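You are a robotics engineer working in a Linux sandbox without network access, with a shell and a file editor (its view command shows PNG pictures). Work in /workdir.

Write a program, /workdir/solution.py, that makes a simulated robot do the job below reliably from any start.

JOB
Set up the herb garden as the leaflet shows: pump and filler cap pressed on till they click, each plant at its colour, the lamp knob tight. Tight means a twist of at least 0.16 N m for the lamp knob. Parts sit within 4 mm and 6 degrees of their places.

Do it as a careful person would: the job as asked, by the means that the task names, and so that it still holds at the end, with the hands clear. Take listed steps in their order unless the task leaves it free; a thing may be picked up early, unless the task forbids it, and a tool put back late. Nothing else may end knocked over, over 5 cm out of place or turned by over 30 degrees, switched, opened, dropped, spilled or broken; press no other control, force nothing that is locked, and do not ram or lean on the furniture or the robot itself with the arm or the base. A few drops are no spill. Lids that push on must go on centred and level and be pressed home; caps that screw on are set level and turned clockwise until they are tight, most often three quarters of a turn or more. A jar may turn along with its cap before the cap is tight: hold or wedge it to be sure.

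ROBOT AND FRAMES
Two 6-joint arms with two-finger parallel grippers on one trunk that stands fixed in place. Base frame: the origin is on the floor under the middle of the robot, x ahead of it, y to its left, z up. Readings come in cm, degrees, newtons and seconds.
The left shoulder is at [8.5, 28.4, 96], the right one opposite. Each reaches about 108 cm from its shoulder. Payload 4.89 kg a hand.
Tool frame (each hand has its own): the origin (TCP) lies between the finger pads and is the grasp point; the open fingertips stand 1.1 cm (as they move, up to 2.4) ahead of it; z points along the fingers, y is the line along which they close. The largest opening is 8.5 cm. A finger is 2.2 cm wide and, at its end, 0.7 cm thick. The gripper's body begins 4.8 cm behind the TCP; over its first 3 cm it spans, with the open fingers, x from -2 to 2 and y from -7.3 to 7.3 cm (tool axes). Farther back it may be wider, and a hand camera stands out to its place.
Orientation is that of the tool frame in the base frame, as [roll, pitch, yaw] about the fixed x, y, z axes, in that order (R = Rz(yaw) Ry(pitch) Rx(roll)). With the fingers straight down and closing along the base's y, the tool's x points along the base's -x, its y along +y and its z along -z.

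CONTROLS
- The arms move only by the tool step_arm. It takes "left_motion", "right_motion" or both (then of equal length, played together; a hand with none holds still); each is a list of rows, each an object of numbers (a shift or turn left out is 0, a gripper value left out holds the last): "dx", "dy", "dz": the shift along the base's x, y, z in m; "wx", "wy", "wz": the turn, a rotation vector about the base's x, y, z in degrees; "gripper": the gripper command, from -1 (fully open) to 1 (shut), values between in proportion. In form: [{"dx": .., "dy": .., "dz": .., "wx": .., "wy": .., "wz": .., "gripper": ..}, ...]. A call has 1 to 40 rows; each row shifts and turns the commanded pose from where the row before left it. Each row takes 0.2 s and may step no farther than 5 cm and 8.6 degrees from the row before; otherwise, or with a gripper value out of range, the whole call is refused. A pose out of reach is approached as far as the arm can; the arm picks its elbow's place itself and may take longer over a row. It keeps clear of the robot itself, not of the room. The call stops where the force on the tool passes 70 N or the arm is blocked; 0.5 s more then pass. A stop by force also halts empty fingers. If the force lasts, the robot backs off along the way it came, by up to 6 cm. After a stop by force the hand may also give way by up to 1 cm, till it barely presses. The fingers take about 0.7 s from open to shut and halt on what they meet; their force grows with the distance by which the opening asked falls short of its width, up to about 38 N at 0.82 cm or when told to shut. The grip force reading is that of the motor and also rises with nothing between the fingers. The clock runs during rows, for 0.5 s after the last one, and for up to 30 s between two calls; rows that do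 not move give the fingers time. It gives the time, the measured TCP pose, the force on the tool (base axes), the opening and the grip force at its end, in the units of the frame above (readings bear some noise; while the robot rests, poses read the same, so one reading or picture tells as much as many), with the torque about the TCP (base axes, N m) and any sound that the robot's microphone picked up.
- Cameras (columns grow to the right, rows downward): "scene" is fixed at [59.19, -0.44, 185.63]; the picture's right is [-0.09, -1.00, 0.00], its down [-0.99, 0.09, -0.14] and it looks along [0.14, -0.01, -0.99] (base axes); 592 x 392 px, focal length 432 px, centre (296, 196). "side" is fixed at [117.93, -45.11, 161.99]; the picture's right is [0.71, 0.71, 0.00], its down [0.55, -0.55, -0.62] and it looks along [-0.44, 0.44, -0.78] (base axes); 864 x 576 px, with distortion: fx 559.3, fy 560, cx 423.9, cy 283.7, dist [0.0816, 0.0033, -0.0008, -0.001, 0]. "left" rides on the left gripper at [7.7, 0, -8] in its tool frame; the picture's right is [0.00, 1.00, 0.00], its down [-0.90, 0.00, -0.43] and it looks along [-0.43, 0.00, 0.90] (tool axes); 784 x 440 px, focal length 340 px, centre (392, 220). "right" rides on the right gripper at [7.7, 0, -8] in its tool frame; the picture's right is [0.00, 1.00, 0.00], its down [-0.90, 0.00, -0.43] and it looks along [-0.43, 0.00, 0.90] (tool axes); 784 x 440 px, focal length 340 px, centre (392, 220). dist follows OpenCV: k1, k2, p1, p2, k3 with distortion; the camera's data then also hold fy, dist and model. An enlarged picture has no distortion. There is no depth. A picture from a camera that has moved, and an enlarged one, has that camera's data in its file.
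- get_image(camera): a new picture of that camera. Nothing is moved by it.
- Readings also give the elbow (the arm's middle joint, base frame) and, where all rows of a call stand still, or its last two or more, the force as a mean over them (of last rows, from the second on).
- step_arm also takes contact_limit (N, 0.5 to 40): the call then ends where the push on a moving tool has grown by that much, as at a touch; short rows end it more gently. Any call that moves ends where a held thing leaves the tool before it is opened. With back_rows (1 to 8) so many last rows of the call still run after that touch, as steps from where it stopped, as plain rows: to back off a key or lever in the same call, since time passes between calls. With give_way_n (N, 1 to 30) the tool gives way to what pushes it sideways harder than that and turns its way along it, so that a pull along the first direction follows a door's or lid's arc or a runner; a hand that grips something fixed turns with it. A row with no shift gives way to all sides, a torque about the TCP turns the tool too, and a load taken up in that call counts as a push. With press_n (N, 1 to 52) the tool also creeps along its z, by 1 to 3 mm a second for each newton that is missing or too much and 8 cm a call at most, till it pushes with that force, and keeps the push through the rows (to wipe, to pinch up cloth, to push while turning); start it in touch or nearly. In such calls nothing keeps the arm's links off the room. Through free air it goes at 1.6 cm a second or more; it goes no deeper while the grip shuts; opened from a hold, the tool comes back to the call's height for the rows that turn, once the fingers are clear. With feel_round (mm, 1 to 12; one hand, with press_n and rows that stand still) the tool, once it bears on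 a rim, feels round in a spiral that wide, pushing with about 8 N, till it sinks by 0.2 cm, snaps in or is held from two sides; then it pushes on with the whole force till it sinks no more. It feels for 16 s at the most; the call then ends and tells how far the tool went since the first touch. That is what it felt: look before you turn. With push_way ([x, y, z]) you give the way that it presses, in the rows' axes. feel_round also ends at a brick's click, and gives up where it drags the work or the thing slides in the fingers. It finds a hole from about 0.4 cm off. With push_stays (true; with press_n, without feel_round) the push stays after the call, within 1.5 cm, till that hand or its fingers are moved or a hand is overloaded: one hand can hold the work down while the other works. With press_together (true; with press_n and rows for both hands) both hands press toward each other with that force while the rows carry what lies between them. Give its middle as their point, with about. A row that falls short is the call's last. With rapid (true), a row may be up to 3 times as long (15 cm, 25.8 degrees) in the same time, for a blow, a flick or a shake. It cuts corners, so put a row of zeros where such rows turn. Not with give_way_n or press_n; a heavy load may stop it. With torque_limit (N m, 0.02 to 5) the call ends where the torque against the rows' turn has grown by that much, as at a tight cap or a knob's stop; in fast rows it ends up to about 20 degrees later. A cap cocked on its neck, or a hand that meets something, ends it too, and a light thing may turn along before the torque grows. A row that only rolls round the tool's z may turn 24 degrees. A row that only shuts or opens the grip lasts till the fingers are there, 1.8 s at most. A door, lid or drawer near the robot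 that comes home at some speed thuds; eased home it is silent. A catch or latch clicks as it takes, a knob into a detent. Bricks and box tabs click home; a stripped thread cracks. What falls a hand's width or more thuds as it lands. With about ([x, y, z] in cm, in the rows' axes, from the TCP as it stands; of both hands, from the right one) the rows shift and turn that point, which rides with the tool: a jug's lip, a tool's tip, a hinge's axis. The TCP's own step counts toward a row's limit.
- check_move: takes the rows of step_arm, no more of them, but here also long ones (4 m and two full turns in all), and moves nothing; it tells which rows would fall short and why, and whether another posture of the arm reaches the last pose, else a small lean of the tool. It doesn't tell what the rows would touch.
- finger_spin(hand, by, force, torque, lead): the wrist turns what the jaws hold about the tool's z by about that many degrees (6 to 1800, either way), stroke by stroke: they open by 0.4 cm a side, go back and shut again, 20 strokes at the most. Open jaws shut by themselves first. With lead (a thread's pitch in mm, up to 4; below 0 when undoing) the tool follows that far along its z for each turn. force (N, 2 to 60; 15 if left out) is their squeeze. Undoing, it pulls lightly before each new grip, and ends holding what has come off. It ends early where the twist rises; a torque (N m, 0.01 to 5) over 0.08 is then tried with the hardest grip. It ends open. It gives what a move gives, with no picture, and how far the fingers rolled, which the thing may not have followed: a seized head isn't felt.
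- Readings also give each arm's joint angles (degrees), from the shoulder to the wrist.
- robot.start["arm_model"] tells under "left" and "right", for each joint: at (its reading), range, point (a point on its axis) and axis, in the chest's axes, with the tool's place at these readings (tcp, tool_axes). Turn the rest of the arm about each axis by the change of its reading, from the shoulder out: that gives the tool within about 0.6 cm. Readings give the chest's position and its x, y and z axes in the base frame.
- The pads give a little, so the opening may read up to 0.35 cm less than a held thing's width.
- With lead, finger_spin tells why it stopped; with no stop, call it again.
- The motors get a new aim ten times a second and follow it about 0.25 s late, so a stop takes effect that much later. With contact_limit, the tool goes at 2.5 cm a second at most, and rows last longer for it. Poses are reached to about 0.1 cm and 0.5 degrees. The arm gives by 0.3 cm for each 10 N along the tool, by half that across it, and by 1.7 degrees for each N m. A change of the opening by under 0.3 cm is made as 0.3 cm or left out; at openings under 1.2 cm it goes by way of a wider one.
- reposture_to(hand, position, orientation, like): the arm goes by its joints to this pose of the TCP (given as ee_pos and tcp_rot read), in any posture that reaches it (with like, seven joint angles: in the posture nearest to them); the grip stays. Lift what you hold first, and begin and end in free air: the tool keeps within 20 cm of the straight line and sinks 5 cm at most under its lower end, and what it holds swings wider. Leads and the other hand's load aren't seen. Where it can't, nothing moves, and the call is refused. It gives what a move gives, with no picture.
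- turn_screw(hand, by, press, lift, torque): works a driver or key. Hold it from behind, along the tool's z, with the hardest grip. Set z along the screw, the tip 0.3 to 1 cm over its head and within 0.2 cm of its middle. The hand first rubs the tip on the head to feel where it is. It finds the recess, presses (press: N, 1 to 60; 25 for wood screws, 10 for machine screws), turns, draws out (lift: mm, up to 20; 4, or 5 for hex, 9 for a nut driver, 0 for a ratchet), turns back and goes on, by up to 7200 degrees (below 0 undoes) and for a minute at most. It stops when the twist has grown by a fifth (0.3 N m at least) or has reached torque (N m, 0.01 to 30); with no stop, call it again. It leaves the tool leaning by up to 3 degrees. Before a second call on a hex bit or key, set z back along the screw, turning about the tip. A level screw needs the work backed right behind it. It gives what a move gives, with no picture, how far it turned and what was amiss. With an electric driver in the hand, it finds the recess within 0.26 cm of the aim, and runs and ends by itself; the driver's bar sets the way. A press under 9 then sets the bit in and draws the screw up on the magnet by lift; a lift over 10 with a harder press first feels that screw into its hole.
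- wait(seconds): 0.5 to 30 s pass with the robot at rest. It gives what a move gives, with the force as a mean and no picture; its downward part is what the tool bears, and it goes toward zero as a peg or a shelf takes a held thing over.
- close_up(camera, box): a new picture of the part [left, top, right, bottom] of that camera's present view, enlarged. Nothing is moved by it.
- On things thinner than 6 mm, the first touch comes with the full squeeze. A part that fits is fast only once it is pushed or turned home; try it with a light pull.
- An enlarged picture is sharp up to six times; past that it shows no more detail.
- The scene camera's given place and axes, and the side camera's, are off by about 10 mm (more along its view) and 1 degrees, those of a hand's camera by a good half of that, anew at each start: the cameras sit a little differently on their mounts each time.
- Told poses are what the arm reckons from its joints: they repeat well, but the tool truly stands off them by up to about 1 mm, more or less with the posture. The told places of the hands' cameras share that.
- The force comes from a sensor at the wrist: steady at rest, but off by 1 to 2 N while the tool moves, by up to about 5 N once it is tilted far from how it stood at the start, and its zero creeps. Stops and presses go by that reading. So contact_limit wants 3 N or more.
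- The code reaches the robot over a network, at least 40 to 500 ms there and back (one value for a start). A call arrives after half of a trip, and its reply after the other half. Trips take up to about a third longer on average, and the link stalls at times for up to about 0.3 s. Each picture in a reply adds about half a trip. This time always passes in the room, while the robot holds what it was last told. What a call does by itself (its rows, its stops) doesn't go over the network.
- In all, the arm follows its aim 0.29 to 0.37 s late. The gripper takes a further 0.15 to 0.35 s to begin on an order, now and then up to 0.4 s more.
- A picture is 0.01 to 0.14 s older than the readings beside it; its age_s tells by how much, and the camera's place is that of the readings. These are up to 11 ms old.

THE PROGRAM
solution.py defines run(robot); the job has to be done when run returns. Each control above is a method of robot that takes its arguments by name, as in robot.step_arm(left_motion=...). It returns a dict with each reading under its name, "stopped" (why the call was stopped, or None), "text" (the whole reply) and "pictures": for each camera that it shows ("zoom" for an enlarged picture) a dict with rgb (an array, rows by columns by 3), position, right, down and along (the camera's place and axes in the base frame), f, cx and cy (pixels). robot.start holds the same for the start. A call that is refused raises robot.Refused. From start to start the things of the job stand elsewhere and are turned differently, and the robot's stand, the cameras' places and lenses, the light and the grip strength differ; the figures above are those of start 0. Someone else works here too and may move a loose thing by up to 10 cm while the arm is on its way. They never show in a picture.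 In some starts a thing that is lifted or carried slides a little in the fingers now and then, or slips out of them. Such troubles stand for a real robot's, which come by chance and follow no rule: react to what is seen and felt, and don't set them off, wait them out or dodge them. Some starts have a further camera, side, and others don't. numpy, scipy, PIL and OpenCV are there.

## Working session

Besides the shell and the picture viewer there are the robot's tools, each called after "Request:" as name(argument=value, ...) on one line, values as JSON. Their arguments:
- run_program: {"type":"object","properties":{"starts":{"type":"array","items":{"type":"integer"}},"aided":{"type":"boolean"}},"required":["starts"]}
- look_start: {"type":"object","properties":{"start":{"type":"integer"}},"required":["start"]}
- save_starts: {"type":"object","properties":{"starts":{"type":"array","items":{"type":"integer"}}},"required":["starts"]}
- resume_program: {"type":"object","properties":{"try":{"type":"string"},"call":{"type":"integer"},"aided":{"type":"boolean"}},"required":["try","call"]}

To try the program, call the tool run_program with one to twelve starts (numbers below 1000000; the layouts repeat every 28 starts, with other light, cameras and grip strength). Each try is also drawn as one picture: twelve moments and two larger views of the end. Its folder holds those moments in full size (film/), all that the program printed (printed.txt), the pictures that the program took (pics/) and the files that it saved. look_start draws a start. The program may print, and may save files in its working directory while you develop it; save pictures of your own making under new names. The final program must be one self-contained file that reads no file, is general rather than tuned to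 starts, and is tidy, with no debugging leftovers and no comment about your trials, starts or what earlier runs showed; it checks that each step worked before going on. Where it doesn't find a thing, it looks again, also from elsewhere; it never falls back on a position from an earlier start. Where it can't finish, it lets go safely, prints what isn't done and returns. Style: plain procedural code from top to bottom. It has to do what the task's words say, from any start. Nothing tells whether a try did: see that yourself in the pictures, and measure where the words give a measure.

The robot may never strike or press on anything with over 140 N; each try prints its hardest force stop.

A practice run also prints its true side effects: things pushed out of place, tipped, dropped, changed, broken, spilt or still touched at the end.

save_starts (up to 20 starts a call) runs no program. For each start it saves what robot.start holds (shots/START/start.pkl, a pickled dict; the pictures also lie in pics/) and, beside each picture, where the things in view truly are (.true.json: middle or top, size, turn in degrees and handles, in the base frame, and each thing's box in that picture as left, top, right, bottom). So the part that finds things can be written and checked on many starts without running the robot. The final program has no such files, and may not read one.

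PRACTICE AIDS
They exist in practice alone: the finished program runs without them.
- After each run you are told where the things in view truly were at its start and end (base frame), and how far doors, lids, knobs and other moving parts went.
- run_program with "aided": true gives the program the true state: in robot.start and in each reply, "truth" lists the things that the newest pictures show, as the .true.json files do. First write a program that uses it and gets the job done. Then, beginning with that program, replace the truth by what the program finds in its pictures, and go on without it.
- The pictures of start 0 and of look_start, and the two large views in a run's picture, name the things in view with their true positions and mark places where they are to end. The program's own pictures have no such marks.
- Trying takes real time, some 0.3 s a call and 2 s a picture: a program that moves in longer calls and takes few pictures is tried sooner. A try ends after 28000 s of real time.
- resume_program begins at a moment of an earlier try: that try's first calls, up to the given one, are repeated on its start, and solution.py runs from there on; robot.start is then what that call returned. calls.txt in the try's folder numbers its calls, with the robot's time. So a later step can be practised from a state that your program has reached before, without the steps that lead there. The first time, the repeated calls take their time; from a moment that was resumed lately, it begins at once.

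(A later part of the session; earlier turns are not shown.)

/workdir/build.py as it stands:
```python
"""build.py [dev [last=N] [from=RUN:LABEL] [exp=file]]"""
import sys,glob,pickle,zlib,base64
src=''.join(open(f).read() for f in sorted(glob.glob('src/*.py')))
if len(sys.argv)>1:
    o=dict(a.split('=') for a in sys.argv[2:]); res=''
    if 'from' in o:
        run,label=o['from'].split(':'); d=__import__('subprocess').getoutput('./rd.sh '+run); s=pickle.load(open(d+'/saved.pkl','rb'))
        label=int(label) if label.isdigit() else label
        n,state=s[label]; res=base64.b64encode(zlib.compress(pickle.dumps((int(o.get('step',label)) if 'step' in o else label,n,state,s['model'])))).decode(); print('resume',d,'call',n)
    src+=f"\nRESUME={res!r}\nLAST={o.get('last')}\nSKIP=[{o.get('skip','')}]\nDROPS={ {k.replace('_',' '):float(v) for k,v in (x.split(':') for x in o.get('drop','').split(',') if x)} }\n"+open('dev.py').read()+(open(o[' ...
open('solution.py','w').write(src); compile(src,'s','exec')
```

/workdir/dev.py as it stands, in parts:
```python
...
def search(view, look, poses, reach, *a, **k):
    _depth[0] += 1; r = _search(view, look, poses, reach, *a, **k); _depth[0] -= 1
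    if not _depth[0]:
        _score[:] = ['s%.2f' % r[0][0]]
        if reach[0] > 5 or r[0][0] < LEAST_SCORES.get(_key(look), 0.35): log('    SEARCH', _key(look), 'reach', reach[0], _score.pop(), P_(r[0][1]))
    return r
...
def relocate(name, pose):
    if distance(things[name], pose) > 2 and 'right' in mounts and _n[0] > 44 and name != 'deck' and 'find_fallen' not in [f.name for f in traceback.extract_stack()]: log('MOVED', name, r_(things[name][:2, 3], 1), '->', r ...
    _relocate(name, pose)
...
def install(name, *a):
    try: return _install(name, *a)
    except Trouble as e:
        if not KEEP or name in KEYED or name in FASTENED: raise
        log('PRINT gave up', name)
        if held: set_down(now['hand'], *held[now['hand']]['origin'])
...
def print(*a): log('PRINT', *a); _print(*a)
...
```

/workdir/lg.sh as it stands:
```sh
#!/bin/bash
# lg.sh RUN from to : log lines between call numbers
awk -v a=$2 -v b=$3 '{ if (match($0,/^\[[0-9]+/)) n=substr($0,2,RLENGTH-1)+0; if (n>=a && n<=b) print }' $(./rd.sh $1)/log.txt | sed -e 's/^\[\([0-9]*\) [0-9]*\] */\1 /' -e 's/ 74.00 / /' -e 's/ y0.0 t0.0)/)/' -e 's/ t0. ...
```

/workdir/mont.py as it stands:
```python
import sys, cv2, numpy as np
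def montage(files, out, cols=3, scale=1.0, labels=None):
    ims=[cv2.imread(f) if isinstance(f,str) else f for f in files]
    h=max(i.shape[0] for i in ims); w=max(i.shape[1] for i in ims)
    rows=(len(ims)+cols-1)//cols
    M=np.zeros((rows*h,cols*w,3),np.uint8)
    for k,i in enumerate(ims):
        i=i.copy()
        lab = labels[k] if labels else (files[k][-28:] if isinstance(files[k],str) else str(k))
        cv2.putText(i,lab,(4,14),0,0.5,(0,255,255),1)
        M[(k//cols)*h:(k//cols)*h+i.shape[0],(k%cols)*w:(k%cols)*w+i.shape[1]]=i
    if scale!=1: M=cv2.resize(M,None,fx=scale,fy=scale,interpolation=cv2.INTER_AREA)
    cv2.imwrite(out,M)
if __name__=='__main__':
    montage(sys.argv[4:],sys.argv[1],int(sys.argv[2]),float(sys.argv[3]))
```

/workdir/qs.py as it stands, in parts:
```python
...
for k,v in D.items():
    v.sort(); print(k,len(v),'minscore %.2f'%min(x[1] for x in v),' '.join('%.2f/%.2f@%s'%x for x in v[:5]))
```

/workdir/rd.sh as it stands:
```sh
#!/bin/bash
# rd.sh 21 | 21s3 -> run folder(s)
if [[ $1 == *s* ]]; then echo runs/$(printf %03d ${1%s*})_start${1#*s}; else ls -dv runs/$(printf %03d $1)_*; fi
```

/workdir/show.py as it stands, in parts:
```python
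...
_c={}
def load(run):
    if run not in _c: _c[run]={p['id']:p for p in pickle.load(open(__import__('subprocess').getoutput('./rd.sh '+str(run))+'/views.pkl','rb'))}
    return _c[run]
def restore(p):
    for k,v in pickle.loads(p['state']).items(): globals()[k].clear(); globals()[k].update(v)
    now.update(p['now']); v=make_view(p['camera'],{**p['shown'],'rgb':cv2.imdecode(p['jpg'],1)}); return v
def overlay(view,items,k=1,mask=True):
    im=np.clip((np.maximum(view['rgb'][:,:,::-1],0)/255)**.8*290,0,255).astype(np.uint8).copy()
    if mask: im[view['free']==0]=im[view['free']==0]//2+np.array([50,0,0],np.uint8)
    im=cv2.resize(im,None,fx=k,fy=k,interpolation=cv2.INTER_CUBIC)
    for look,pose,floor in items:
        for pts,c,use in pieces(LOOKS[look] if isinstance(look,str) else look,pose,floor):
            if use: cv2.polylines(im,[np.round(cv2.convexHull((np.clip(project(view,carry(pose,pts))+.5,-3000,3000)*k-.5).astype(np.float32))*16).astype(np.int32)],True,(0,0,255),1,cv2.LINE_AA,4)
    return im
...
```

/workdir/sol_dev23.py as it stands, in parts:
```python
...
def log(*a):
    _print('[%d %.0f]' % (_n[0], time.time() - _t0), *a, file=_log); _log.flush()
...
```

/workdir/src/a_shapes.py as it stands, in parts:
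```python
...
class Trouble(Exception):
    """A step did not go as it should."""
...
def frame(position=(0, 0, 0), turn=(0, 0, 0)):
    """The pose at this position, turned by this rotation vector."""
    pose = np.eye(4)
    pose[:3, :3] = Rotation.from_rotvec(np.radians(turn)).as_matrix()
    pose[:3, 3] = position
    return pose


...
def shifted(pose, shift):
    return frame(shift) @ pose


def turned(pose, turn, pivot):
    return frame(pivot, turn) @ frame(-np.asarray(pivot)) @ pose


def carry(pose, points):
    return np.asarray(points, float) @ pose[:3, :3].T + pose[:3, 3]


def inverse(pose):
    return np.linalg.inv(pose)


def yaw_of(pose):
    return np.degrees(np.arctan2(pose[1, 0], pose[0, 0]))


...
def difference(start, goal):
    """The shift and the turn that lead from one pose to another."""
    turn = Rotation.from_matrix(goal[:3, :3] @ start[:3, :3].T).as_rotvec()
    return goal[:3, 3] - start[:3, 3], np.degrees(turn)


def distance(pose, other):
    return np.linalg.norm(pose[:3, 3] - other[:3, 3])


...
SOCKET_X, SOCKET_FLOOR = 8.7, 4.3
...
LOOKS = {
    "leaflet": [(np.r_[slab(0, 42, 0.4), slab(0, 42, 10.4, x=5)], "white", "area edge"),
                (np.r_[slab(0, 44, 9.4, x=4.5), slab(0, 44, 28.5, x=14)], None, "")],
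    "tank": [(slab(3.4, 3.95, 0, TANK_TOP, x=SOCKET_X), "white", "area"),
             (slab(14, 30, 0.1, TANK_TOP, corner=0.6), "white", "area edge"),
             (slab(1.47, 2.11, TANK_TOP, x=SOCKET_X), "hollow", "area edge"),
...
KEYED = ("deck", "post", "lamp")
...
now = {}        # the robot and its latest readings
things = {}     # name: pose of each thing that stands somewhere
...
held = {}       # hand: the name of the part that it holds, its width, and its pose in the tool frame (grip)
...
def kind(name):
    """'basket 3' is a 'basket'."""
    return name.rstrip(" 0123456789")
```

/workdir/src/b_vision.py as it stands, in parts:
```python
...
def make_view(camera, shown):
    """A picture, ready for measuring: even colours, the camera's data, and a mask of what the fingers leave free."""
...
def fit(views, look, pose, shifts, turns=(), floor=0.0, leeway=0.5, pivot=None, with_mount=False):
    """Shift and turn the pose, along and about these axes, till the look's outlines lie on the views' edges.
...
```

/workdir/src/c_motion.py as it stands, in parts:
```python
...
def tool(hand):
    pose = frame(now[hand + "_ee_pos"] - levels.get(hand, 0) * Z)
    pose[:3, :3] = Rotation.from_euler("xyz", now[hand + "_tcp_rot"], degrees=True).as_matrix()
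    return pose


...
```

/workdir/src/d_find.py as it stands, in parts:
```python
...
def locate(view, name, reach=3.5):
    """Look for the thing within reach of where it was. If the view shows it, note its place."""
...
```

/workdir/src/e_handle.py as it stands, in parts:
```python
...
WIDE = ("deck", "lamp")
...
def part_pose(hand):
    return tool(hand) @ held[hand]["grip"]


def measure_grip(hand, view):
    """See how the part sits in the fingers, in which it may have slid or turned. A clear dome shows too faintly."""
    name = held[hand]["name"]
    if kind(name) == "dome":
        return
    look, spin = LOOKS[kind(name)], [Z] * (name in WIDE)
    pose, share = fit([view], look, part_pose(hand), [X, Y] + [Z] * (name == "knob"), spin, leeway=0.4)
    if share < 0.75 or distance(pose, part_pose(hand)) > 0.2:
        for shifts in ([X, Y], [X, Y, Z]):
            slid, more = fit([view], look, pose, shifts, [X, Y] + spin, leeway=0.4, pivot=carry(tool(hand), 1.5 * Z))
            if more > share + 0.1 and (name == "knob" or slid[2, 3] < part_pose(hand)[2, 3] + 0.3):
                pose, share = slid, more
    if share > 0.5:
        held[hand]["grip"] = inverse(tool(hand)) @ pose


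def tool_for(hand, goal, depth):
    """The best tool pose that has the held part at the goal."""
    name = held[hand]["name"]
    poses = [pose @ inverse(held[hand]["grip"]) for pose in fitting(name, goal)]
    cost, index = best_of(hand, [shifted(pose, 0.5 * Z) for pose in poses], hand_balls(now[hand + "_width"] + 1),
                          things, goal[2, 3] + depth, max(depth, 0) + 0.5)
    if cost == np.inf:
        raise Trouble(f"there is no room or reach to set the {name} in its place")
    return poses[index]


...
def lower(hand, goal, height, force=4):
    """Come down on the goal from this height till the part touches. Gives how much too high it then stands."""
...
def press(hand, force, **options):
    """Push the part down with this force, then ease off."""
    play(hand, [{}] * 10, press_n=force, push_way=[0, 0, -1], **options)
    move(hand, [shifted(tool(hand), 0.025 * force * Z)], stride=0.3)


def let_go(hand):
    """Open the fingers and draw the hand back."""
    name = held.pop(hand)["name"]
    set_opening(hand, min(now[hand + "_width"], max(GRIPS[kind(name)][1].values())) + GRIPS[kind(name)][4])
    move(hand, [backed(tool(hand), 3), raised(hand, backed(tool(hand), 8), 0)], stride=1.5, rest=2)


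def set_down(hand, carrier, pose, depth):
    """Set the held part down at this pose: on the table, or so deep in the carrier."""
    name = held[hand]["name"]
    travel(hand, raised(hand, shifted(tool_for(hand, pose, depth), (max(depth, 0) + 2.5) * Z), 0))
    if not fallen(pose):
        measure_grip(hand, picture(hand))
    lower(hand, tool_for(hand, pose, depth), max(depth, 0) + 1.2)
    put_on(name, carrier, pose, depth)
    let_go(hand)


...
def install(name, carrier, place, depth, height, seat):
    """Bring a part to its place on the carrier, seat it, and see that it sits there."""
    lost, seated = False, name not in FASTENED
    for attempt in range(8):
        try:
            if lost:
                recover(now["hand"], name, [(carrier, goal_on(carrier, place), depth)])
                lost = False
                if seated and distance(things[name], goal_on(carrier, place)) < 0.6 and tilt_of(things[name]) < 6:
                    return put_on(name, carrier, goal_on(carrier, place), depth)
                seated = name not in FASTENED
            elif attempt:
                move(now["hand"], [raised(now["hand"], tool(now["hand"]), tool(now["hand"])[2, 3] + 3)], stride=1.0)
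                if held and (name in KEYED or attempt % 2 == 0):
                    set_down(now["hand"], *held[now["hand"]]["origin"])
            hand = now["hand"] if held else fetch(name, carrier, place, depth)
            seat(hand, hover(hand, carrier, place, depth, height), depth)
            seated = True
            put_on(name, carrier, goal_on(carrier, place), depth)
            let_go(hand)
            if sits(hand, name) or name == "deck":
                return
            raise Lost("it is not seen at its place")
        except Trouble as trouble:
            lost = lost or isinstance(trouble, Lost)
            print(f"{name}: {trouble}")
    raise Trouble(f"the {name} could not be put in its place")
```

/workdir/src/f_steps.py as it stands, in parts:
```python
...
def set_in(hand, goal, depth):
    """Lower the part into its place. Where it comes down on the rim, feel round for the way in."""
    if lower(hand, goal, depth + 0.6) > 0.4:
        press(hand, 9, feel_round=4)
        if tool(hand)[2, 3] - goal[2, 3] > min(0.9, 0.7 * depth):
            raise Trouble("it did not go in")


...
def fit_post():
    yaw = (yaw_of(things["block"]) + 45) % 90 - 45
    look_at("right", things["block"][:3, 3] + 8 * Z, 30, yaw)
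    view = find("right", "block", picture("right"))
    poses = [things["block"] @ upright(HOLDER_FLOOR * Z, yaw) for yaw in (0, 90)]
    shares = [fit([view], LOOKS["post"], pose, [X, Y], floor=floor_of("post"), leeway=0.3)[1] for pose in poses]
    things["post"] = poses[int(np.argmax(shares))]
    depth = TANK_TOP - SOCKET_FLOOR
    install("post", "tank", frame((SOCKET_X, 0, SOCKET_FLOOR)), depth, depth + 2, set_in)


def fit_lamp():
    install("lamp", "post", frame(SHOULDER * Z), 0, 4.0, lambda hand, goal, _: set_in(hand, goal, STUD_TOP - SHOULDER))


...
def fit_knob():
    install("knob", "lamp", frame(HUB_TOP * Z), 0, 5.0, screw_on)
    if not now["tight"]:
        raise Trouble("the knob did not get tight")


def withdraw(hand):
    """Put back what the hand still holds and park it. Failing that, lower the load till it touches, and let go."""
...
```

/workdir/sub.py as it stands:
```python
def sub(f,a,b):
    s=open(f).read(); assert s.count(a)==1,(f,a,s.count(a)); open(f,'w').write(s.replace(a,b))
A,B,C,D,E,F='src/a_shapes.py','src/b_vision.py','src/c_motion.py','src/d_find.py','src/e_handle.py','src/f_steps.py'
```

View /workdir/v/b.png

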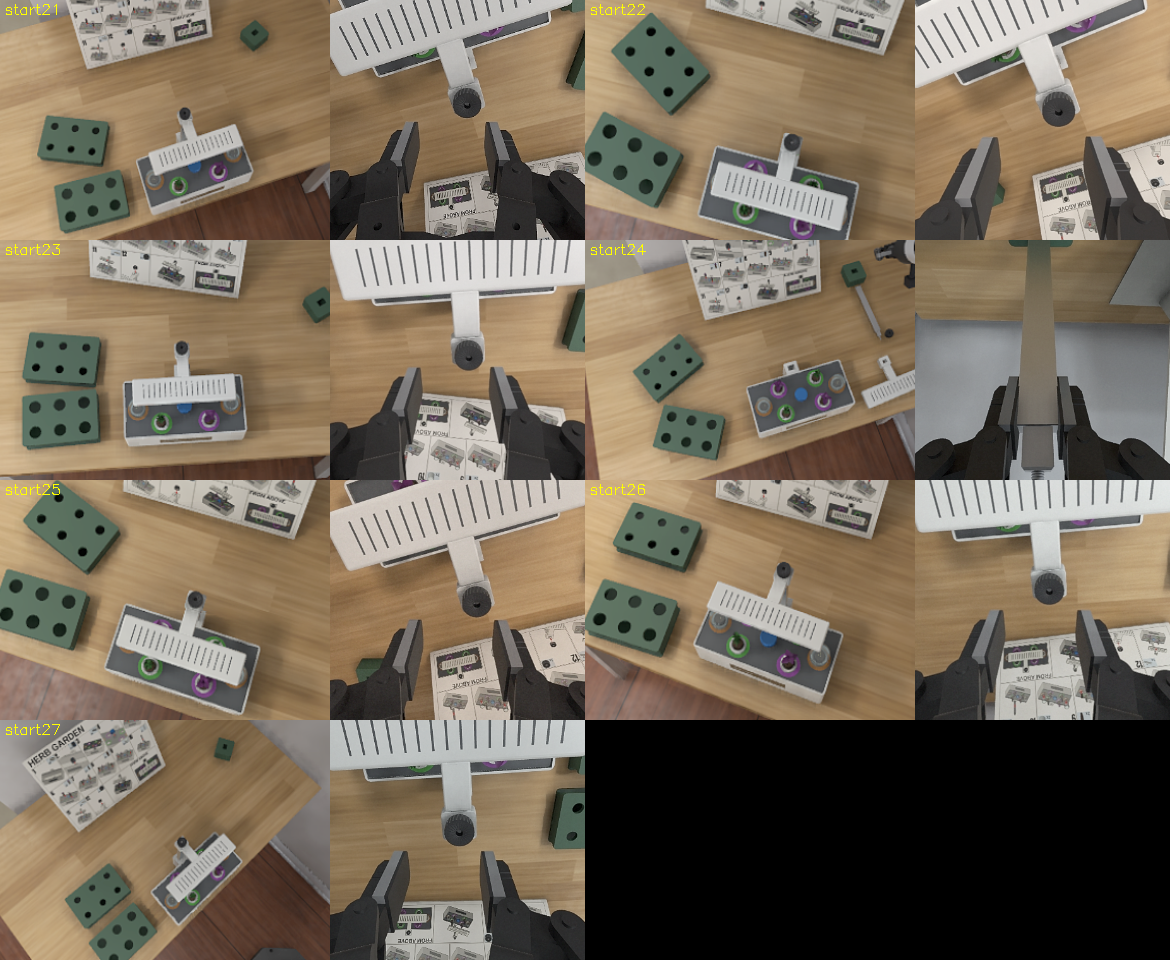

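View /workdir/v/a.png

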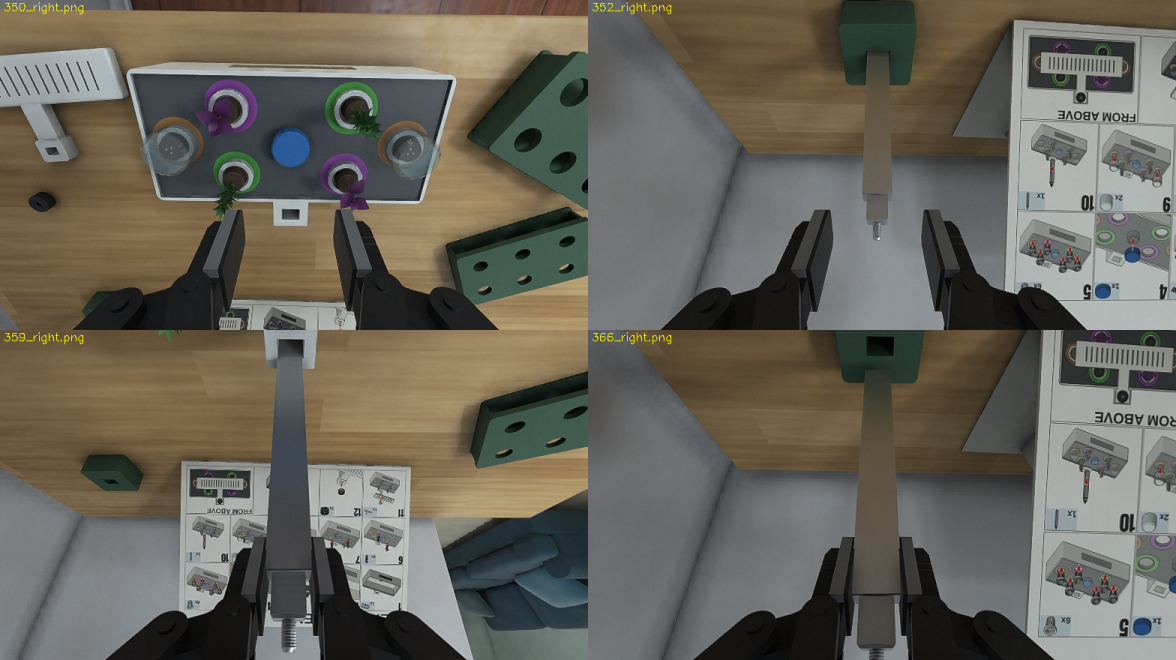

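```bash
cd /workdir && python3 build.py dev last=9
```

```text
(no output)
```

Request:
run_program(starts=[24], aided=true)

```text
start 24: the program ran to its end; ended at 835 s after 328 calls; force stops 0; side effects: none; picture: runs/037_start24/film.png
truly, at the start (base frame, cm): garden tank middle [90.1, 3.8, 78.1], turned -84.0 degrees; planting deck middle [70.0, 2.5, 75.1], turned -88.0 degrees; grow basket middle [73.3, 41.6, 76.9], turned -118.0 degrees; purple basil seedling middle [95.0, 43.9, 78.8], turned -65.0 degrees; grow basket middle [70.4, 36.1, 76.9], turned -118.0 degrees; purple basil seedling middle [94.5, 30.0, 78.8], turned -15.0 degrees; grow basket middle [67.6, 30.6, 76.9], turned -118.0 degrees; rosemary seedling middle [100.2, 32.6, 79.9], turned 35.0 degrees; grow basket middle [78.8, 38.7, 76.9], turned -118.0 degrees; rosemary seedling middle [91.9, 35.6, 79.9], turned 85.0 degrees; grow basket middle [75.9, 33.2, 76.9], turned -118.0 degrees; seed plug middle [89.4, 41.3, 77.2], turned 135.0 degrees; grow basket middle [73.0, 27.7, 76.9], turned -118.0 degrees; seed plug middle [97.6, 38.2, 77.2], turned -175.0 degrees; clear dome middle [90.6, -16.5, 75.8], turned -104.0 degrees; clear dome middle [91.5, -23.9, 75.8], turned -111.0 degrees
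truly, at the end (base frame, cm): garden tank middle [74.1, -0.1, 78.1], turned -89.0 degrees; planting deck middle [72.4, -0.2, 82.5], turned -89.0 degrees; grow basket middle [68.8, 5.5, 80.5], turned -119.0 degrees; purple basil seedling middle [76.1, 5.5, 82.8], turned -30.0 degrees; grow basket middle [69.0, -6.1, 80.5], turned -136.0 degrees; purple basil seedling middle [68.9, -6.2, 82.8], turned -27.0 degrees; grow basket middle [72.7, -11.7, 80.5], turned -42.0 degrees; rosemary seedling middle [76.1, -6.0, 83.9], turned 44.0 degrees; grow basket middle [72.3, 11.3, 80.5], turned 151.0 degrees; rosemary seedling middle [68.7, 5.4, 83.9], turned 77.0 degrees; grow basket middle [76.0, 5.6, 80.5], turned -135.0 degrees; seed plug middle [72.7, -11.8, 81.2], turned 153.0 degrees; grow basket middle [76.2, -6.0, 80.5], turned -149.0 degrees; seed plug middle [72.3, 11.3, 81.2], turned 175.0 degrees; clear dome middle [72.7, -11.7, 83.8], turned -73.0 degrees; clear dome middle [72.3, 11.4, 83.8], turned -109.0 degrees
pump: the fingers did not close on the pump
The herb garden is set up.
```

```bash
cd /workdir && n=$(grep "===== 8 call" runs/037_start24/log.txt | awk '{print $6}'); ./lg.sh 37s24 $n $((n+26)) 260 | grep -v "fit \(knob\|lamp\)" | sed -e 's/ M [-0-9. ]* w/ w/' -e 's/as much as.*//' | cut -c1-250 | head -48
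```

```text
308 TRUTH clear dome [72.3, 11.4, 83.8] -109.0 tilt 0
308 fit deck  (72.52 -0.17 81.40 y1.1) q0.99 d 0.01 0.01 0.00
308 fit dome  (72.30 11.42 82.00 y1.1) q0.65 d 0.01 0.10 0.00
308 INSTALLED dome 2 0.01 0.01 0.00 1.00
308 ===== dome 2 call 308 t 786.2
308 ===== 8 call 308 t 786.2
309 . 16 r 99.00 -32.97 100.02 y1.3 l20.2 F -0.5 -0.2 0.4 w 5.43  
310 fit block  (108.43 -32.86 y1.6) q1.00 d -0.10 -0.15 0.00
310 fit post  (108.39 -32.84 74.40 y1.6) q0.81 d -0.04 0.02 0.00
310 fit post  (108.69 -33.12 74.40 y91.6) q0.42 d 0.25 -0.26 0.00
311 . 1 r 99.00 -32.97 100.03 y1.3 l20.2 F -0.6 -0.2 0.6 w 4.44  
312 . 14 r 71.05 -0.14 98.83 y0.0 l0.2 F -1.2 0.9 0.5 w 4.44  
313 fit deck  (72.44 -0.19 81.40 y1.1) q1.00 d -0.07 -0.02 0.00
314 . 15 r 103.05 -33.07 96.60 y1.8 l35.1 F 0.1 -0.2 1.4 w 4.44  
315 fit block  (108.40 -32.92 y1.4) q1.00 d -0.03 -0.05 0.00
315 fit block  (108.40 -32.92 y1.4) q1.00 d -0.00 0.00 0.00
315 fit post  (108.43 -32.88 74.40 y1.4) q0.85 d 0.03 0.03 0.00
316 . 3 r 104.88 -32.92 94.18 y1.3 l35.0 F -0.1 -0.4 1.5 w 4.44  
317 . 19 r 107.58 -32.89 90.14 y1.3 l35.1 F -0.3 -0.7 1.1 w 4.44 {'contact_limit': 7} 
318 . 1 r 107.58 -32.90 90.15 y1.3 l35.1 F -0.4 -0.8 1.3 w 2.0  
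318 HOLD post 107.58 -32.90 90.08 y1 l35 slack 2.3 w 2.0
319 . 6 r 107.60 -32.90 94.41 y1.3 l35.0 F -0.1 -0.4 -0.5 w 2.0  
320 . 18 r 80.25 -0.05 100.12 y1.2 l35.0 F 0.2 -0.5 0.5 w 2.0  
321 fit post  (81.10 -0.02 84.37 y1.2 t0.1) q0.80 d 0.03 0.03 0.00
321 grip 8.30 0.03 13.33 part (81.10 -0.02 84.37 y1.2 t0.1)
322 . 3 r 80.25 -0.04 98.65 y1.2 l35.0 F -0.3 -0.6 1.2 w 2.0  
323 . 40 r 80.26 -0.05 93.93 y1.2 l35.0 F 0.2 -1.0 1.9 w 2.0 {'contact_limit': 4} 
324 . 5 r 80.24 -0.05 93.92 y1.3 l35.1 F 0.6 -1.0 2.4 w 2.0 {'contact_limit': 4} STOP 4 (right) 
324 lower: high by -0.13
325 . 1 r 80.30 -0.11 93.95 y1.2 l35.1 F -0.2 -1.0 1.1 w 4.4  
326 . 9 r 75.71 -0.14 100.48 y1.3 l35.1 F 0.1 -1.0 1.5 w 4.4  
327 fit deck  (72.41 -0.26 81.40 y1.1) q1.00 d -0.04 -0.07 0.00
327 fit post  (80.95 -0.01 78.30 y1.1) q0.91 d -0.15 0.08 0.00
327 INSTALLED post -0.19 0.01 0.00 1.00
327 ===== post call 327 t 831.2
327 PRINT The herb garden is set up.
328 . 13 r 43.03 -31.53 104.08 y0.0 l0.3 F -0.7 0.7 0.4 w 4.4  
328 ===== end call 328 t 835.2
```

```bash
cd /workdir && cat > t17.py <<'EOF'
import json
exec(open('show.py').read().split("if __name__")[0])
def cam(s): T=frame(s['position']); u,_,v=np.linalg.svd(np.array([s['right'],s['down'],s['along']],float)); T[:3,:3]=(u@v).T; return T
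def foreign(f,ref):
    p=load('37s24')[ref]; restore(p); T=frame(now['right_ee_pos']); T[:3,:3]=tool('right')[:3,:3]; rel=inverse(cam(p['shown']))@T
    j=json.load(open(f+'.json')); T=cam(j)@rel
    now['right_ee_pos']=T[:3,3]; now['right_tcp_rot']=Rotation.from_matrix(T[:3,:3]).as_euler('xyz',degrees=True)
    return make_view('right',{**p['shown'],**j,'rgb':cv2.imread(f+'.png')[:,:,::-1]})
if __name__=='__main__':
  ims=[]
  for f in ('runs/036_start24/pics/359_right','runs/036_start24/pics/366_right'):
    v=foreign(f,321); p0=part_pose('right'); print(f[-9:],np.round(p0[:3,3],2)); res=[]
    for dz in (0,-.7,-1.4,-2.1):
        for pitch in (0,-4,4,-8,8):
            s=turned(shifted(p0,dz*Z),pitch*tool('right')[:3,1],carry(tool('right'),1.5*Z))
            pose,sh=fit([v],LOOKS['post'],s,[X,Y,Z],[X,Y],leeway=.4,pivot=carry(tool('right'),1.5*Z)); res.append((sh,dz,pitch,pose))
    res.sort(key=lambda e:-e[0])
    for sh,dz,pi,pose in res[:4]: print('  %.2f'%sh,dz,pi,*[np.round(x,2) for x in difference(p0,pose)])
    measure_grip('right',v); print('  now:',*[np.round(x,2) for x in difference(p0,part_pose('right'))])
    ims+=[overlay(v,[('post',p0,0)],1)[:,300:490],overlay(v,[('post',res[0][3],0)],1)[:,300:490]]
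  montage(ims,'v/a.png',4,1.5,['nominal','best']*2)
EOF
python3 t17.py
```

```text
359_right [ 8.096e+01 -6.000e-02  8.455e+01]
  0.87 -2.1 4 [ 1.36 -0.08 -2.16] [-0.44 -6.02 -0.03]
  0.84 -2.1 -4 [ 1.29 -0.07 -2.06] [-0.42 -5.52  0.03]
  0.82 -2.1 8 [ 1.29 -0.07 -2.06] [-0.41 -5.58 -0.06]
  0.82 -2.1 -8 [ 1.33 -0.07 -2.11] [-0.44 -5.93  0.07]
  now: [-0.04  0.05 -0.  ] [ 0.  0. -0.]
366_right [108.27 -33.03  80.27]
  0.95 -1.4 4 [ 1.75 -0.02 -1.04] [-0.24 -8.28 -0.04]
  0.93 -1.4 8 [ 1.75 -0.02 -1.04] [-0.23 -8.24 -0.08]
  0.86 -0.7 -8 [ 1.68 -0.01 -0.96] [-0.22 -7.54  0.08]
  0.86 -0.7 -4 [ 1.68 -0.01 -0.96] [-0.21 -7.53  0.04]
  now: [0. 0. 0.] [0. 0. 0.]
```

View /workdir/v/a.png

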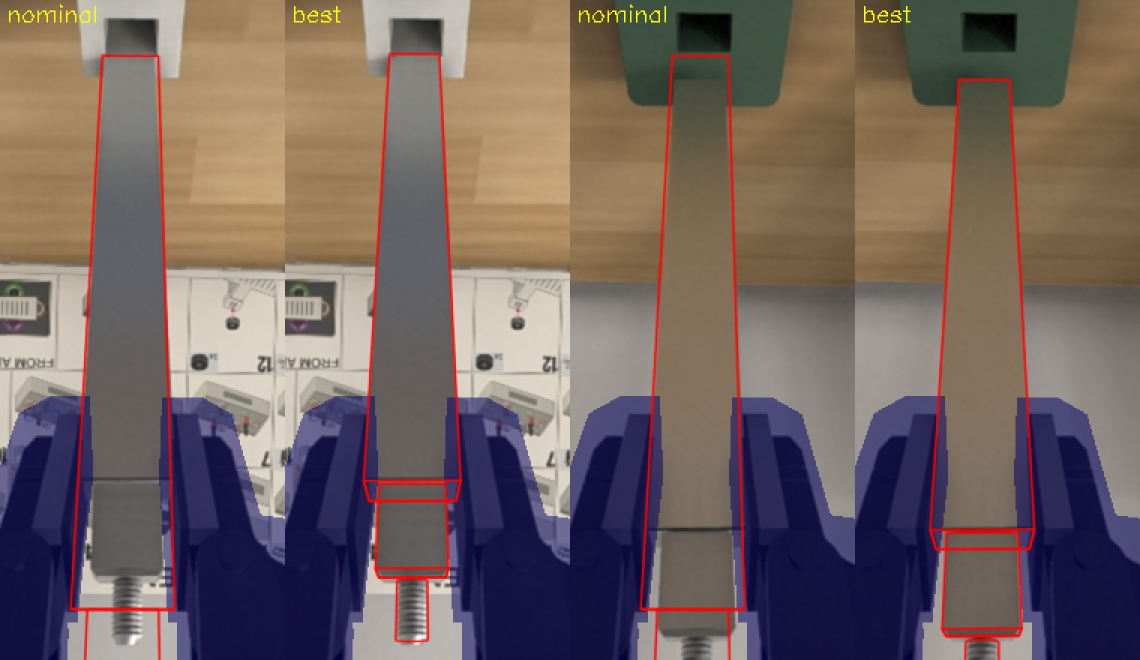

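```bash
cd /workdir && cat > e5.py <<'EOF'
from sub import *
s=open(E).read(); i=s.index('def measure_grip'); j=s.index('def tool_for')
open(E,'w').write(s[:i]+'''def measure_grip(hand, view):
    """See how the part sits in the fingers, in which it may have slid or turned. A clear dome shows too faintly."""
    name, before, pads = held[hand]["name"], part_pose(hand), carry(tool(hand), 1.5 * Z)
    if kind(name) == "dome":
        return
    look, spin = LOOKS[kind(name)], [Z] * (name in WIDE)
    pose, share = fit([view], look, before, [X, Y] + [Z] * (name == "knob"), spin, leeway=0.4)
    doubtful = share < 0.75 or distance(pose, before) > 0.2
    tries = [(pose, [X, Y], 0.1), (pose, [X, Y, Z], 0.15)] if doubtful else []
    if name == "post":
        # The camera looks along the post, so its foot may seem in place even when it has slid far.
        tries += [(turned(shifted(before, -drop * Z), pitch * tool(hand)[:3, 1], pads), [X, Y, Z], 0.1)
                  for drop in (0.7, 1.4, 2.1, 2.8, 3.5) for pitch in (-6, 0, 6)]
    for start, shifts, handicap in tries:
        slid, more = fit([view], look, start, shifts, [X, Y] + spin, leeway=0.4, pivot=pads)
        if more - handicap > share and (name in ("knob", "post") or slid[2, 3] < before[2, 3] + 0.3):
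            pose, share = slid, more - handicap
    if share > 0.5:
        held[hand]["grip"] = inverse(tool(hand)) @ pose


'''+s[j:])
EOF
python3 e5.py; cat > t18.py <<'EOF'
exec(open('t17.py').read().split("if __name__=='__main__':\n  ims")[0])
_fit=fit; S=[]
def fit(*a,**k): r=_fit(*a,**k); S.append(r[1]); return r
def rep(tag,v):
    S.clear(); b=part_pose(v['camera']); measure_grip(v['camera'],v); d,t=difference(b,part_pose(v['camera']))
    print(tag,'%.2f/%.2f'%(S[0],max(S[1:])),*(['SLID',np.round(d,2),np.round(t,1)] if np.abs(d).max()>.2 else []),end='; ')
for f in ('359','366'): rep(f,foreign('runs/036_start24/pics/%s_right'%f,321))
for d in sorted(glob.glob('runs/03[2347]*')):
    run=d[6:8]+'s'+d.split('start')[1]
    for i,p in load(run).items():
        st=pickle.loads(p['state'])
        if st['held'].get(p['camera'],{}).get('name')=='post': rep('%s:%d'%(run,i),restore(p))
    _c.pop(run)
EOF
time python3 t18.py
```

```text
359 0.52/0.88 SLID [ 1.39 -0.08 -2.21] [-0.4 -6.2  0. ]; 366 0.34/0.95 SLID [ 1.75 -0.02 -1.04] [-0.2 -8.3 -0.1]; 32s1:328 0.64/0.99; 32s3:343 0.68/0.95; 32s4:317 0.83/0.96; 32s9:354 0.78/0.63; 33s11:321 0.97/0.82; 33s12:311 0.55/0.98; 33s13:314 0.93/0.99; 33s28:320 0.96/1.00; 33s30:327 0.46/0.93; 33s33:312 0.97/0.97; 34s29:311 0.93/0.97; 34s30:313 0.81/0.63; 34s31:312 0.68/0.95; 34s32:312 0.72/0.86 SLID [-0.1   0.01 -1.21] [-0.1  0.5 -0. ]; 34s32:319 0.68/0.81 SLID [-0.18  0.06 -1.24] [-0.   0.4 -0.1]; 34s32:334 0.83/0.67; 34s34:307 0.61/0.95; 34s35:357 0.94/0.99; 34s36:312 0.99/0.98; 34s37:310 0.72/0.72; 34s38:309 0.66/0.99; 34s39:312 0.68/0.95; 34s40:320 0.65/0.97; 34s41:311 0.72/0.98; 37s24:321 0.80/0.95; 
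real	0m59.448s
user	0m51.723s
sys	0m1.114s
```

```bash
cd /workdir && cat > e6.py <<'EOF'
from sub import *
sub(E,'for drop in (0.7, 1.4, 2.1, 2.8, 3.5)','for drop in (0, 0.7, 1.4, 2.1, 2.8, 3.5)')
sub(E,'''def let_go(hand):''','''def feel_in(hand, goal, allowed):
    """Feel round on a rim for the way in. The part may end no more than so much too high."""
    press(hand, 9, feel_round=4)
    if tool(hand)[2, 3] - goal[2, 3] > allowed:
        raise Trouble("it did not go in")


def let_go(hand):''')
sub(E,'''    lower(hand, tool_for(hand, pose, depth), max(depth, 0) + 1.2)
''','''    goal = tool_for(hand, pose, depth)
    if lower(hand, goal, max(depth, 0) + 1.2) > 0.6 * depth > 1:
        feel_in(hand, goal, 0.6 * depth)
''')
sub(F,'''        press(hand, 9, feel_round=4)
        if tool(hand)[2, 3] - goal[2, 3] > min(0.9, 0.7 * depth):
            raise Trouble("it did not go in")
''','''        feel_in(hand, goal, min(0.9, 0.7 * depth))
''')
sub(E,'if held and (name in KEYED or attempt % 2 == 0):','if held and attempt % 2 == 0:')
sub(F,'depth, depth + 2, set_in)\n\n\ndef fit_lamp','depth, depth + 3.5, set_in)\n\n\ndef fit_lamp')
EOF
python3 e6.py; python3 lint.py; grep -n "def install" -A30 src/e_handle.py
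```

```text
unused top ['run']
disc unused set() undefined {'y', 'x'} shadows set()
slab unused set() undefined {'corner', 'y', 'x'} shadows set()
362:def install(name, carrier, place, depth, height, seat):
363-    """Bring a part to its place on the carrier, seat it, and see that it sits there."""
364-    lost, seated = False, name not in FASTENED
365-    for attempt in range(8):
366-        try:
367-            if lost:
368-                recover(now["hand"], name, [(carrier, goal_on(carrier, place), depth)])
369-                lost = False
370-                if seated and distance(things[name], goal_on(carrier, place)) < 0.6 and tilt_of(things[name]) < 6:
371-                    return put_on(name, carrier, goal_on(carrier, place), depth)
372-                seated = name not in FASTENED
373-            elif attempt:
374-                move(now["hand"], [raised(now["hand"], tool(now["hand"]), tool(now["hand"])[2, 3] + 3)], stride=1.0)
375-                if held and attempt % 2 == 0:
376-                    set_down(now["hand"], *held[now["hand"]]["origin"])
377-            hand = now["hand"] if held else fetch(name, carrier, place, depth)
378-            seat(hand, hover(hand, carrier, place, depth, height), depth)
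379-            seated = True
380-            put_on(name, carrier, goal_on(carrier, place), depth)
381-            let_go(hand)
382-            if sits(hand, name) or name == "deck":
383-                return
384-            raise Lost("it is not seen at its place")
385-        except Trouble as trouble:
386-            lost = lost or isinstance(trouble, Lost)
387-            print(f"{name}: {trouble}")
388-    raise Trouble(f"the {name} could not be put in its place")
389-
```

```bash
cd /workdir && cat > t19.py <<'EOF'
exec(open('t17.py').read().split("if __name__=='__main__':\n  ims")[0])
import base64,zlib
v=foreign('runs/036_start24/pics/350_right',313); print(locate(v,'deck'),things['deck'][:3,3],yaw_of(things['deck'])); deck=things['deck']
restore(load('37s24')[321]); relocate('deck',deck)
st={k:globals()[k] for k in ('things','stands_on','sunk','held','gains','mounts','levels','table')}
model=pickle.load(open('runs/037_start24/saved.pkl','rb'))['model']
open('x_post.py','w').write('''
def experiment():
    st, model = pickle.loads(zlib.decompress(base64.b64decode(%r)))
    for k, v in st.items(): globals()[k].update(v)
    now['robot'].start.setdefault('arm_model', model); now.update(clicks=0, hand='right'); _n[0] = 313
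    install("post", "tank", frame((SOCKET_X, 0, SOCKET_FLOOR)), 4, 7.5, set_in)
    fit_lamp(); fit_knob(); withdraw('right')
'''%base64.b64encode(zlib.compress(pickle.dumps((st,model)))).decode())
EOF
python3 t19.py; python3 build.py dev exp=x_post.py
```

```text
True [7.22744454e+01 2.83337342e-02 8.14000000e+01] -0.14433405244733688
```

Request:
resume_program(try="036_start24", call=313, aided=true)

```text
start 24: the program ran to its end; ended at 1081 s after 64 calls; force stops 0; side effects: none; picture: runs/038_start24/film.png
truly, at the start (base frame, cm): garden tank middle [90.1, 3.8, 78.1], turned -84.0 degrees; planting deck middle [70.0, 2.5, 75.1], turned -88.0 degrees; grow basket middle [73.3, 41.6, 76.9], turned -118.0 degrees; purple basil seedling middle [95.0, 43.9, 78.8], turned -65.0 degrees; grow basket middle [70.4, 36.1, 76.9], turned -118.0 degrees; purple basil seedling middle [94.5, 30.0, 78.8], turned -15.0 degrees; grow basket middle [67.6, 30.6, 76.9], turned -118.0 degrees; rosemary seedling middle [100.2, 32.6, 79.9], turned 35.0 degrees; grow basket middle [78.8, 38.7, 76.9], turned -118.0 degrees; rosemary seedling middle [91.9, 35.6, 79.9], turned 85.0 degrees; grow basket middle [75.9, 33.2, 76.9], turned -118.0 degrees; seed plug middle [89.4, 41.3, 77.2], turned 135.0 degrees; grow basket middle [73.0, 27.7, 76.9], turned -118.0 degrees; seed plug middle [97.6, 38.2, 77.2], turned -175.0 degrees; clear dome middle [90.6, -16.5, 75.8], turned -104.0 degrees; clear dome middle [91.5, -23.9, 75.8], turned -111.0 degrees
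truly, at the end (base frame, cm): garden tank middle [74.0, 0.0, 78.1], turned -90.0 degrees; planting deck middle [72.3, -0.1, 82.5], turned -90.0 degrees; grow basket middle [68.6, 5.8, 80.5], turned -120.0 degrees; purple basil seedling middle [75.9, 5.8, 82.8], turned -28.0 degrees; grow basket middle [68.7, -5.9, 80.5], turned -137.0 degrees; purple basil seedling middle [68.6, -5.9, 82.8], turned -27.0 degrees; grow basket middle [72.3, -11.5, 80.5], turned -46.0 degrees; rosemary seedling middle [75.7, -5.9, 83.9], turned 40.0 degrees; grow basket middle [72.4, 11.4, 80.5], turned -31.0 degrees; rosemary seedling middle [68.6, 5.8, 83.9], turned 90.0 degrees; grow basket middle [76.0, 5.7, 80.5], turned -135.0 degrees; seed plug middle [72.3, -11.5, 81.2], turned 140.0 degrees; grow basket middle [75.8, -5.9, 80.5], turned -149.0 degrees; seed plug middle [72.3, 11.4, 81.2], turned -170.0 degrees; clear dome middle [72.3, -11.5, 83.8], turned -75.0 degrees; clear dome middle [72.4, 11.5, 83.8], turned -107.0 degrees
knob: the fingers did not close on the knob
```

```bash
cd /workdir && ./sm.sh 38; ./lg.sh 38 313 322 200 | grep -v "fit \(knob\|lamp\|post\)\|TRUTH" | sed -e 's/ M [-0-9. ]* w/ w/' -e 's/as much as.*//' | head -20
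```

```text
== runs/038_start24
. . 
  344 PRINT knob: the fingers did not close on the knob 
  347 MOVED knob 84.7 -36.6 -> 86.4 -28.0
  . 
  ===== end call 377 t 1081.2 real 496
314 . 5 r 80.18 0.02 101.27 y0.1 l34.9 F 0.1 -1.1 -0.1 w 2.0  
315 grip 8.34 -0.07 15.94 part (82.46 -0.03 83.36 y0.1 t6.3)
316 . 3 r 80.65 -0.05 100.90 y-0.5 l28.7 F -0.7 -0.7 0.1 w 2.0  
317 . 40 r 80.67 -0.06 96.29 y0.1 l28.7 F 0.1 -0.5 3.2 w 2.0 {'contact_limit': 4} 
318 . 5 r 80.66 -0.07 96.29 y-0.0 l28.8 F 0.5 -0.5 3.0 w 2.0 {'contact_limit': 4} STOP 4 (right) 
318 lower: high by -0.06
319 . 1 r 80.66 -0.06 96.28 y-0.0 l28.8 F -0.1 -0.4 2.0 w 4.4  
320 . 9 r 76.79 -0.11 103.34 y-0.0 l28.8 F -0.8 -0.8 -0.1 w 4.4  
321 fit deck  (72.27 -0.09 81.40 y-0.2) q0.88 d -0.01 -0.12 0.00
321 INSTALLED post -0.03 0.01 0.00 1.00
321 ===== post call 321 t 793.4
322 . 1 r 76.79 -0.12 103.32 y-0.0 l28.8 F -0.9 -0.8 0.0 w 4.73  
```

```bash
cd /workdir && cat > t20.py <<'EOF'
exec(open('show.py').read().split("if __name__")[0])
import collections
R=collections.defaultdict(list); N=collections.Counter()
for run in ('34s29','34s31','34s36','34s39','33s13'):
    seen=set()
    for i,p in load(run).items():
        st=pickle.loads(p['state']); h=p['camera']; n=st['held'].get(h,{}).get('name')
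        if not n or kind(n) in seen or kind(n) in('dome','post'): continue
        seen.add(kind(n)); v=restore(p); g=held[h]['grip']; measure_grip(h,v); ref=part_pose(h)
        R[kind(n),'none'].append(abs(difference(tool(h)@g,ref)[0][2]))
        for drop,pitch in ((.5,0),(1,0),(.6,5),(1,-6)):
            held[h]['grip']=inverse(tool(h))@shifted(turned(tool(h)@g,pitch*tool(h)[:3,1],carry(tool(h),1.5*Z)),drop*Z)
            measure_grip(h,v); d=difference(ref,part_pose(h))[0]; R[kind(n),'xy'].append(np.hypot(*d[:2])); R[kind(n),'z'].append(abs(d[2]))
    _c.pop(run)
for k in sorted({k for k,_ in R}): print('%-10s'%k,'unslid dz max %.2f'%max(R[k,'none']),'| slid xy',np.round(np.percentile(R[k,'xy'],[50,80,100]),2),'z',np.round(np.percentile(R[k,'z'],[50,80,100]),2))
EOF
python3 t20.py; cp src/e_handle.py e_keep.py; cat > e7.py <<'EOF'
from sub import *
sub(E,'''    doubtful = share < 0.75 or distance(pose, before) > 0.2
    tries = [(pose, [X, Y], 0.1), (pose, [X, Y, Z], 0.15)] if doubtful else []
    if name == "post":
        # The camera looks along the post, so its foot may seem in place even when it has slid far.
        tries += [(turned(shifted(before, -drop * Z), pitch * tool(hand)[:3, 1], pads), [X, Y, Z], 0.1)
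                  for drop in (0, 0.7, 1.4, 2.1, 2.8, 3.5) for pitch in (-6, 0, 6)]
''','''    tries = []
    # The camera looks along the post, so its foot may seem in place even when it has slid far.
    if share < 0.75 or distance(pose, before) > 0.2 or name == "post":
        tries = [(pose, [X, Y], 0.1)]
        tries += [(turned(shifted(before, -drop * Z), pitch * tool(hand)[:3, 1], pads), [X, Y, Z], 0.15)
                  for drop in np.arange(0, 3.7 if name == "post" else 1.3, 0.6) for pitch in (-6, 0, 6)]
''')
EOF
python3 e7.py; echo; python3 t20.py
```

```text
basil      unslid dz max 0.16 | slid xy [0.65 0.97 1.36] z [0.53 0.88 1.13]
basket     unslid dz max 0.00 | slid xy [0.14 0.47 0.85] z [0.09 1.   1.03]
cap        unslid dz max 0.00 | slid xy [0.1  0.18 0.4 ] z [0.15 0.99 1.  ]
deck       unslid dz max 0.00 | slid xy [0.03 0.14 0.22] z [0.06 1.   1.01]
knob       unslid dz max 0.12 | slid xy [0.03 0.09 0.17] z [0.11 0.95 1.08]
lamp       unslid dz max 0.23 | slid xy [0.07 0.14 1.05] z [0.55 1.15 1.34]
pump       unslid dz max 0.00 | slid xy [0.06 0.22 0.29] z [0.06 1.   1.02]
rosemary   unslid dz max 0.02 | slid xy [0.4  0.49 0.64] z [0.64 1.   1.09]
seed plug  unslid dz max 0.00 | slid xy [0.17 0.36 0.46] z [0.55 1.   1.03]

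basil      unslid dz max 0.16 | slid xy [0.01 0.04 0.96] z [0.01 0.03 0.94]
basket     unslid dz max 0.00 | slid xy [0.16 0.23 0.85] z [0.04 0.09 0.62]
cap        unslid dz max 0.00 | slid xy [0.1  0.12 0.14] z [0.12 0.17 0.2 ]
deck       unslid dz max 0.00 | slid xy [0.01 0.02 0.03] z [0.01 0.04 0.06]
knob       unslid dz max 0.12 | slid xy [0.02 0.04 0.11] z [0.01 0.04 0.13]
lamp       unslid dz max 0.23 | slid xy [0.   0.01 0.02] z [0.06 0.1  0.13]
pump       unslid dz max 0.00 | slid xy [0.02 0.06 0.07] z [0.04 0.05 0.06]
rosemary   unslid dz max 0.02 | slid xy [0.26 0.44 0.55] z [0.5  1.   1.09]
seed plug  unslid dz max 0.00 | slid xy [0.04 0.12 0.41] z [0.08 0.12 1.  ]
```

```bash
cd /workdir && python3 - <<'EOF'
from sub import *
sub(E,'[X, Y, Z], 0.15)\n','[X, Y, Z], 0.12)\n')
sub(E,'tries = [(pose, [X, Y], 0.1)]','tries = [(pose, [X, Y], 0.08)]')
EOF
cat > t21.py <<'EOF'
exec(open('show.py').read().split("if __name__")[0])
import re
n=0
for d in sorted(glob.glob('runs/03[234]*'))[int(sys.argv[1])::2]:
    run=d[6:8]+'s'+d.split('start')[1]; log=open(d+'/log.txt').read()
    for i,p in load(run).items():
        st=pickle.loads(p['state']); h=p['camera']
        if h in st['held'] and re.search(r'\[%d \d+\]   grip'%i,log) and kind(st['held'][h]['name'])!='dome':
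            v=restore(p); b=part_pose(h); measure_grip(h,v); s,t=difference(b,part_pose(h)); n+=1
            hi=re.search(r'high by (\S+)',log[log.index('[%d '%i):])
            if abs(s[2])>.25: print(run,i,held[h]['name'],np.round(s,2),np.round(t,0),'touch',hi and hi.group(1))
    _c.pop(run)
print(n,'cases')
EOF
(python3 t21.py 0 > o0 & python3 t21.py 1 > o1; wait); cat o0 o1
```

```text
196 cases
32s9 70 deck [ 0.    0.11 -0.4 ] [0. 0. 0.] touch -0.02
34s32 312 post [-0.06  0.01 -1.32] [-0.  0. -0.] touch 1.27
34s32 319 post [-0.17  0.06 -1.23] [-0.  0.  0.] touch 1.32
209 cases
```

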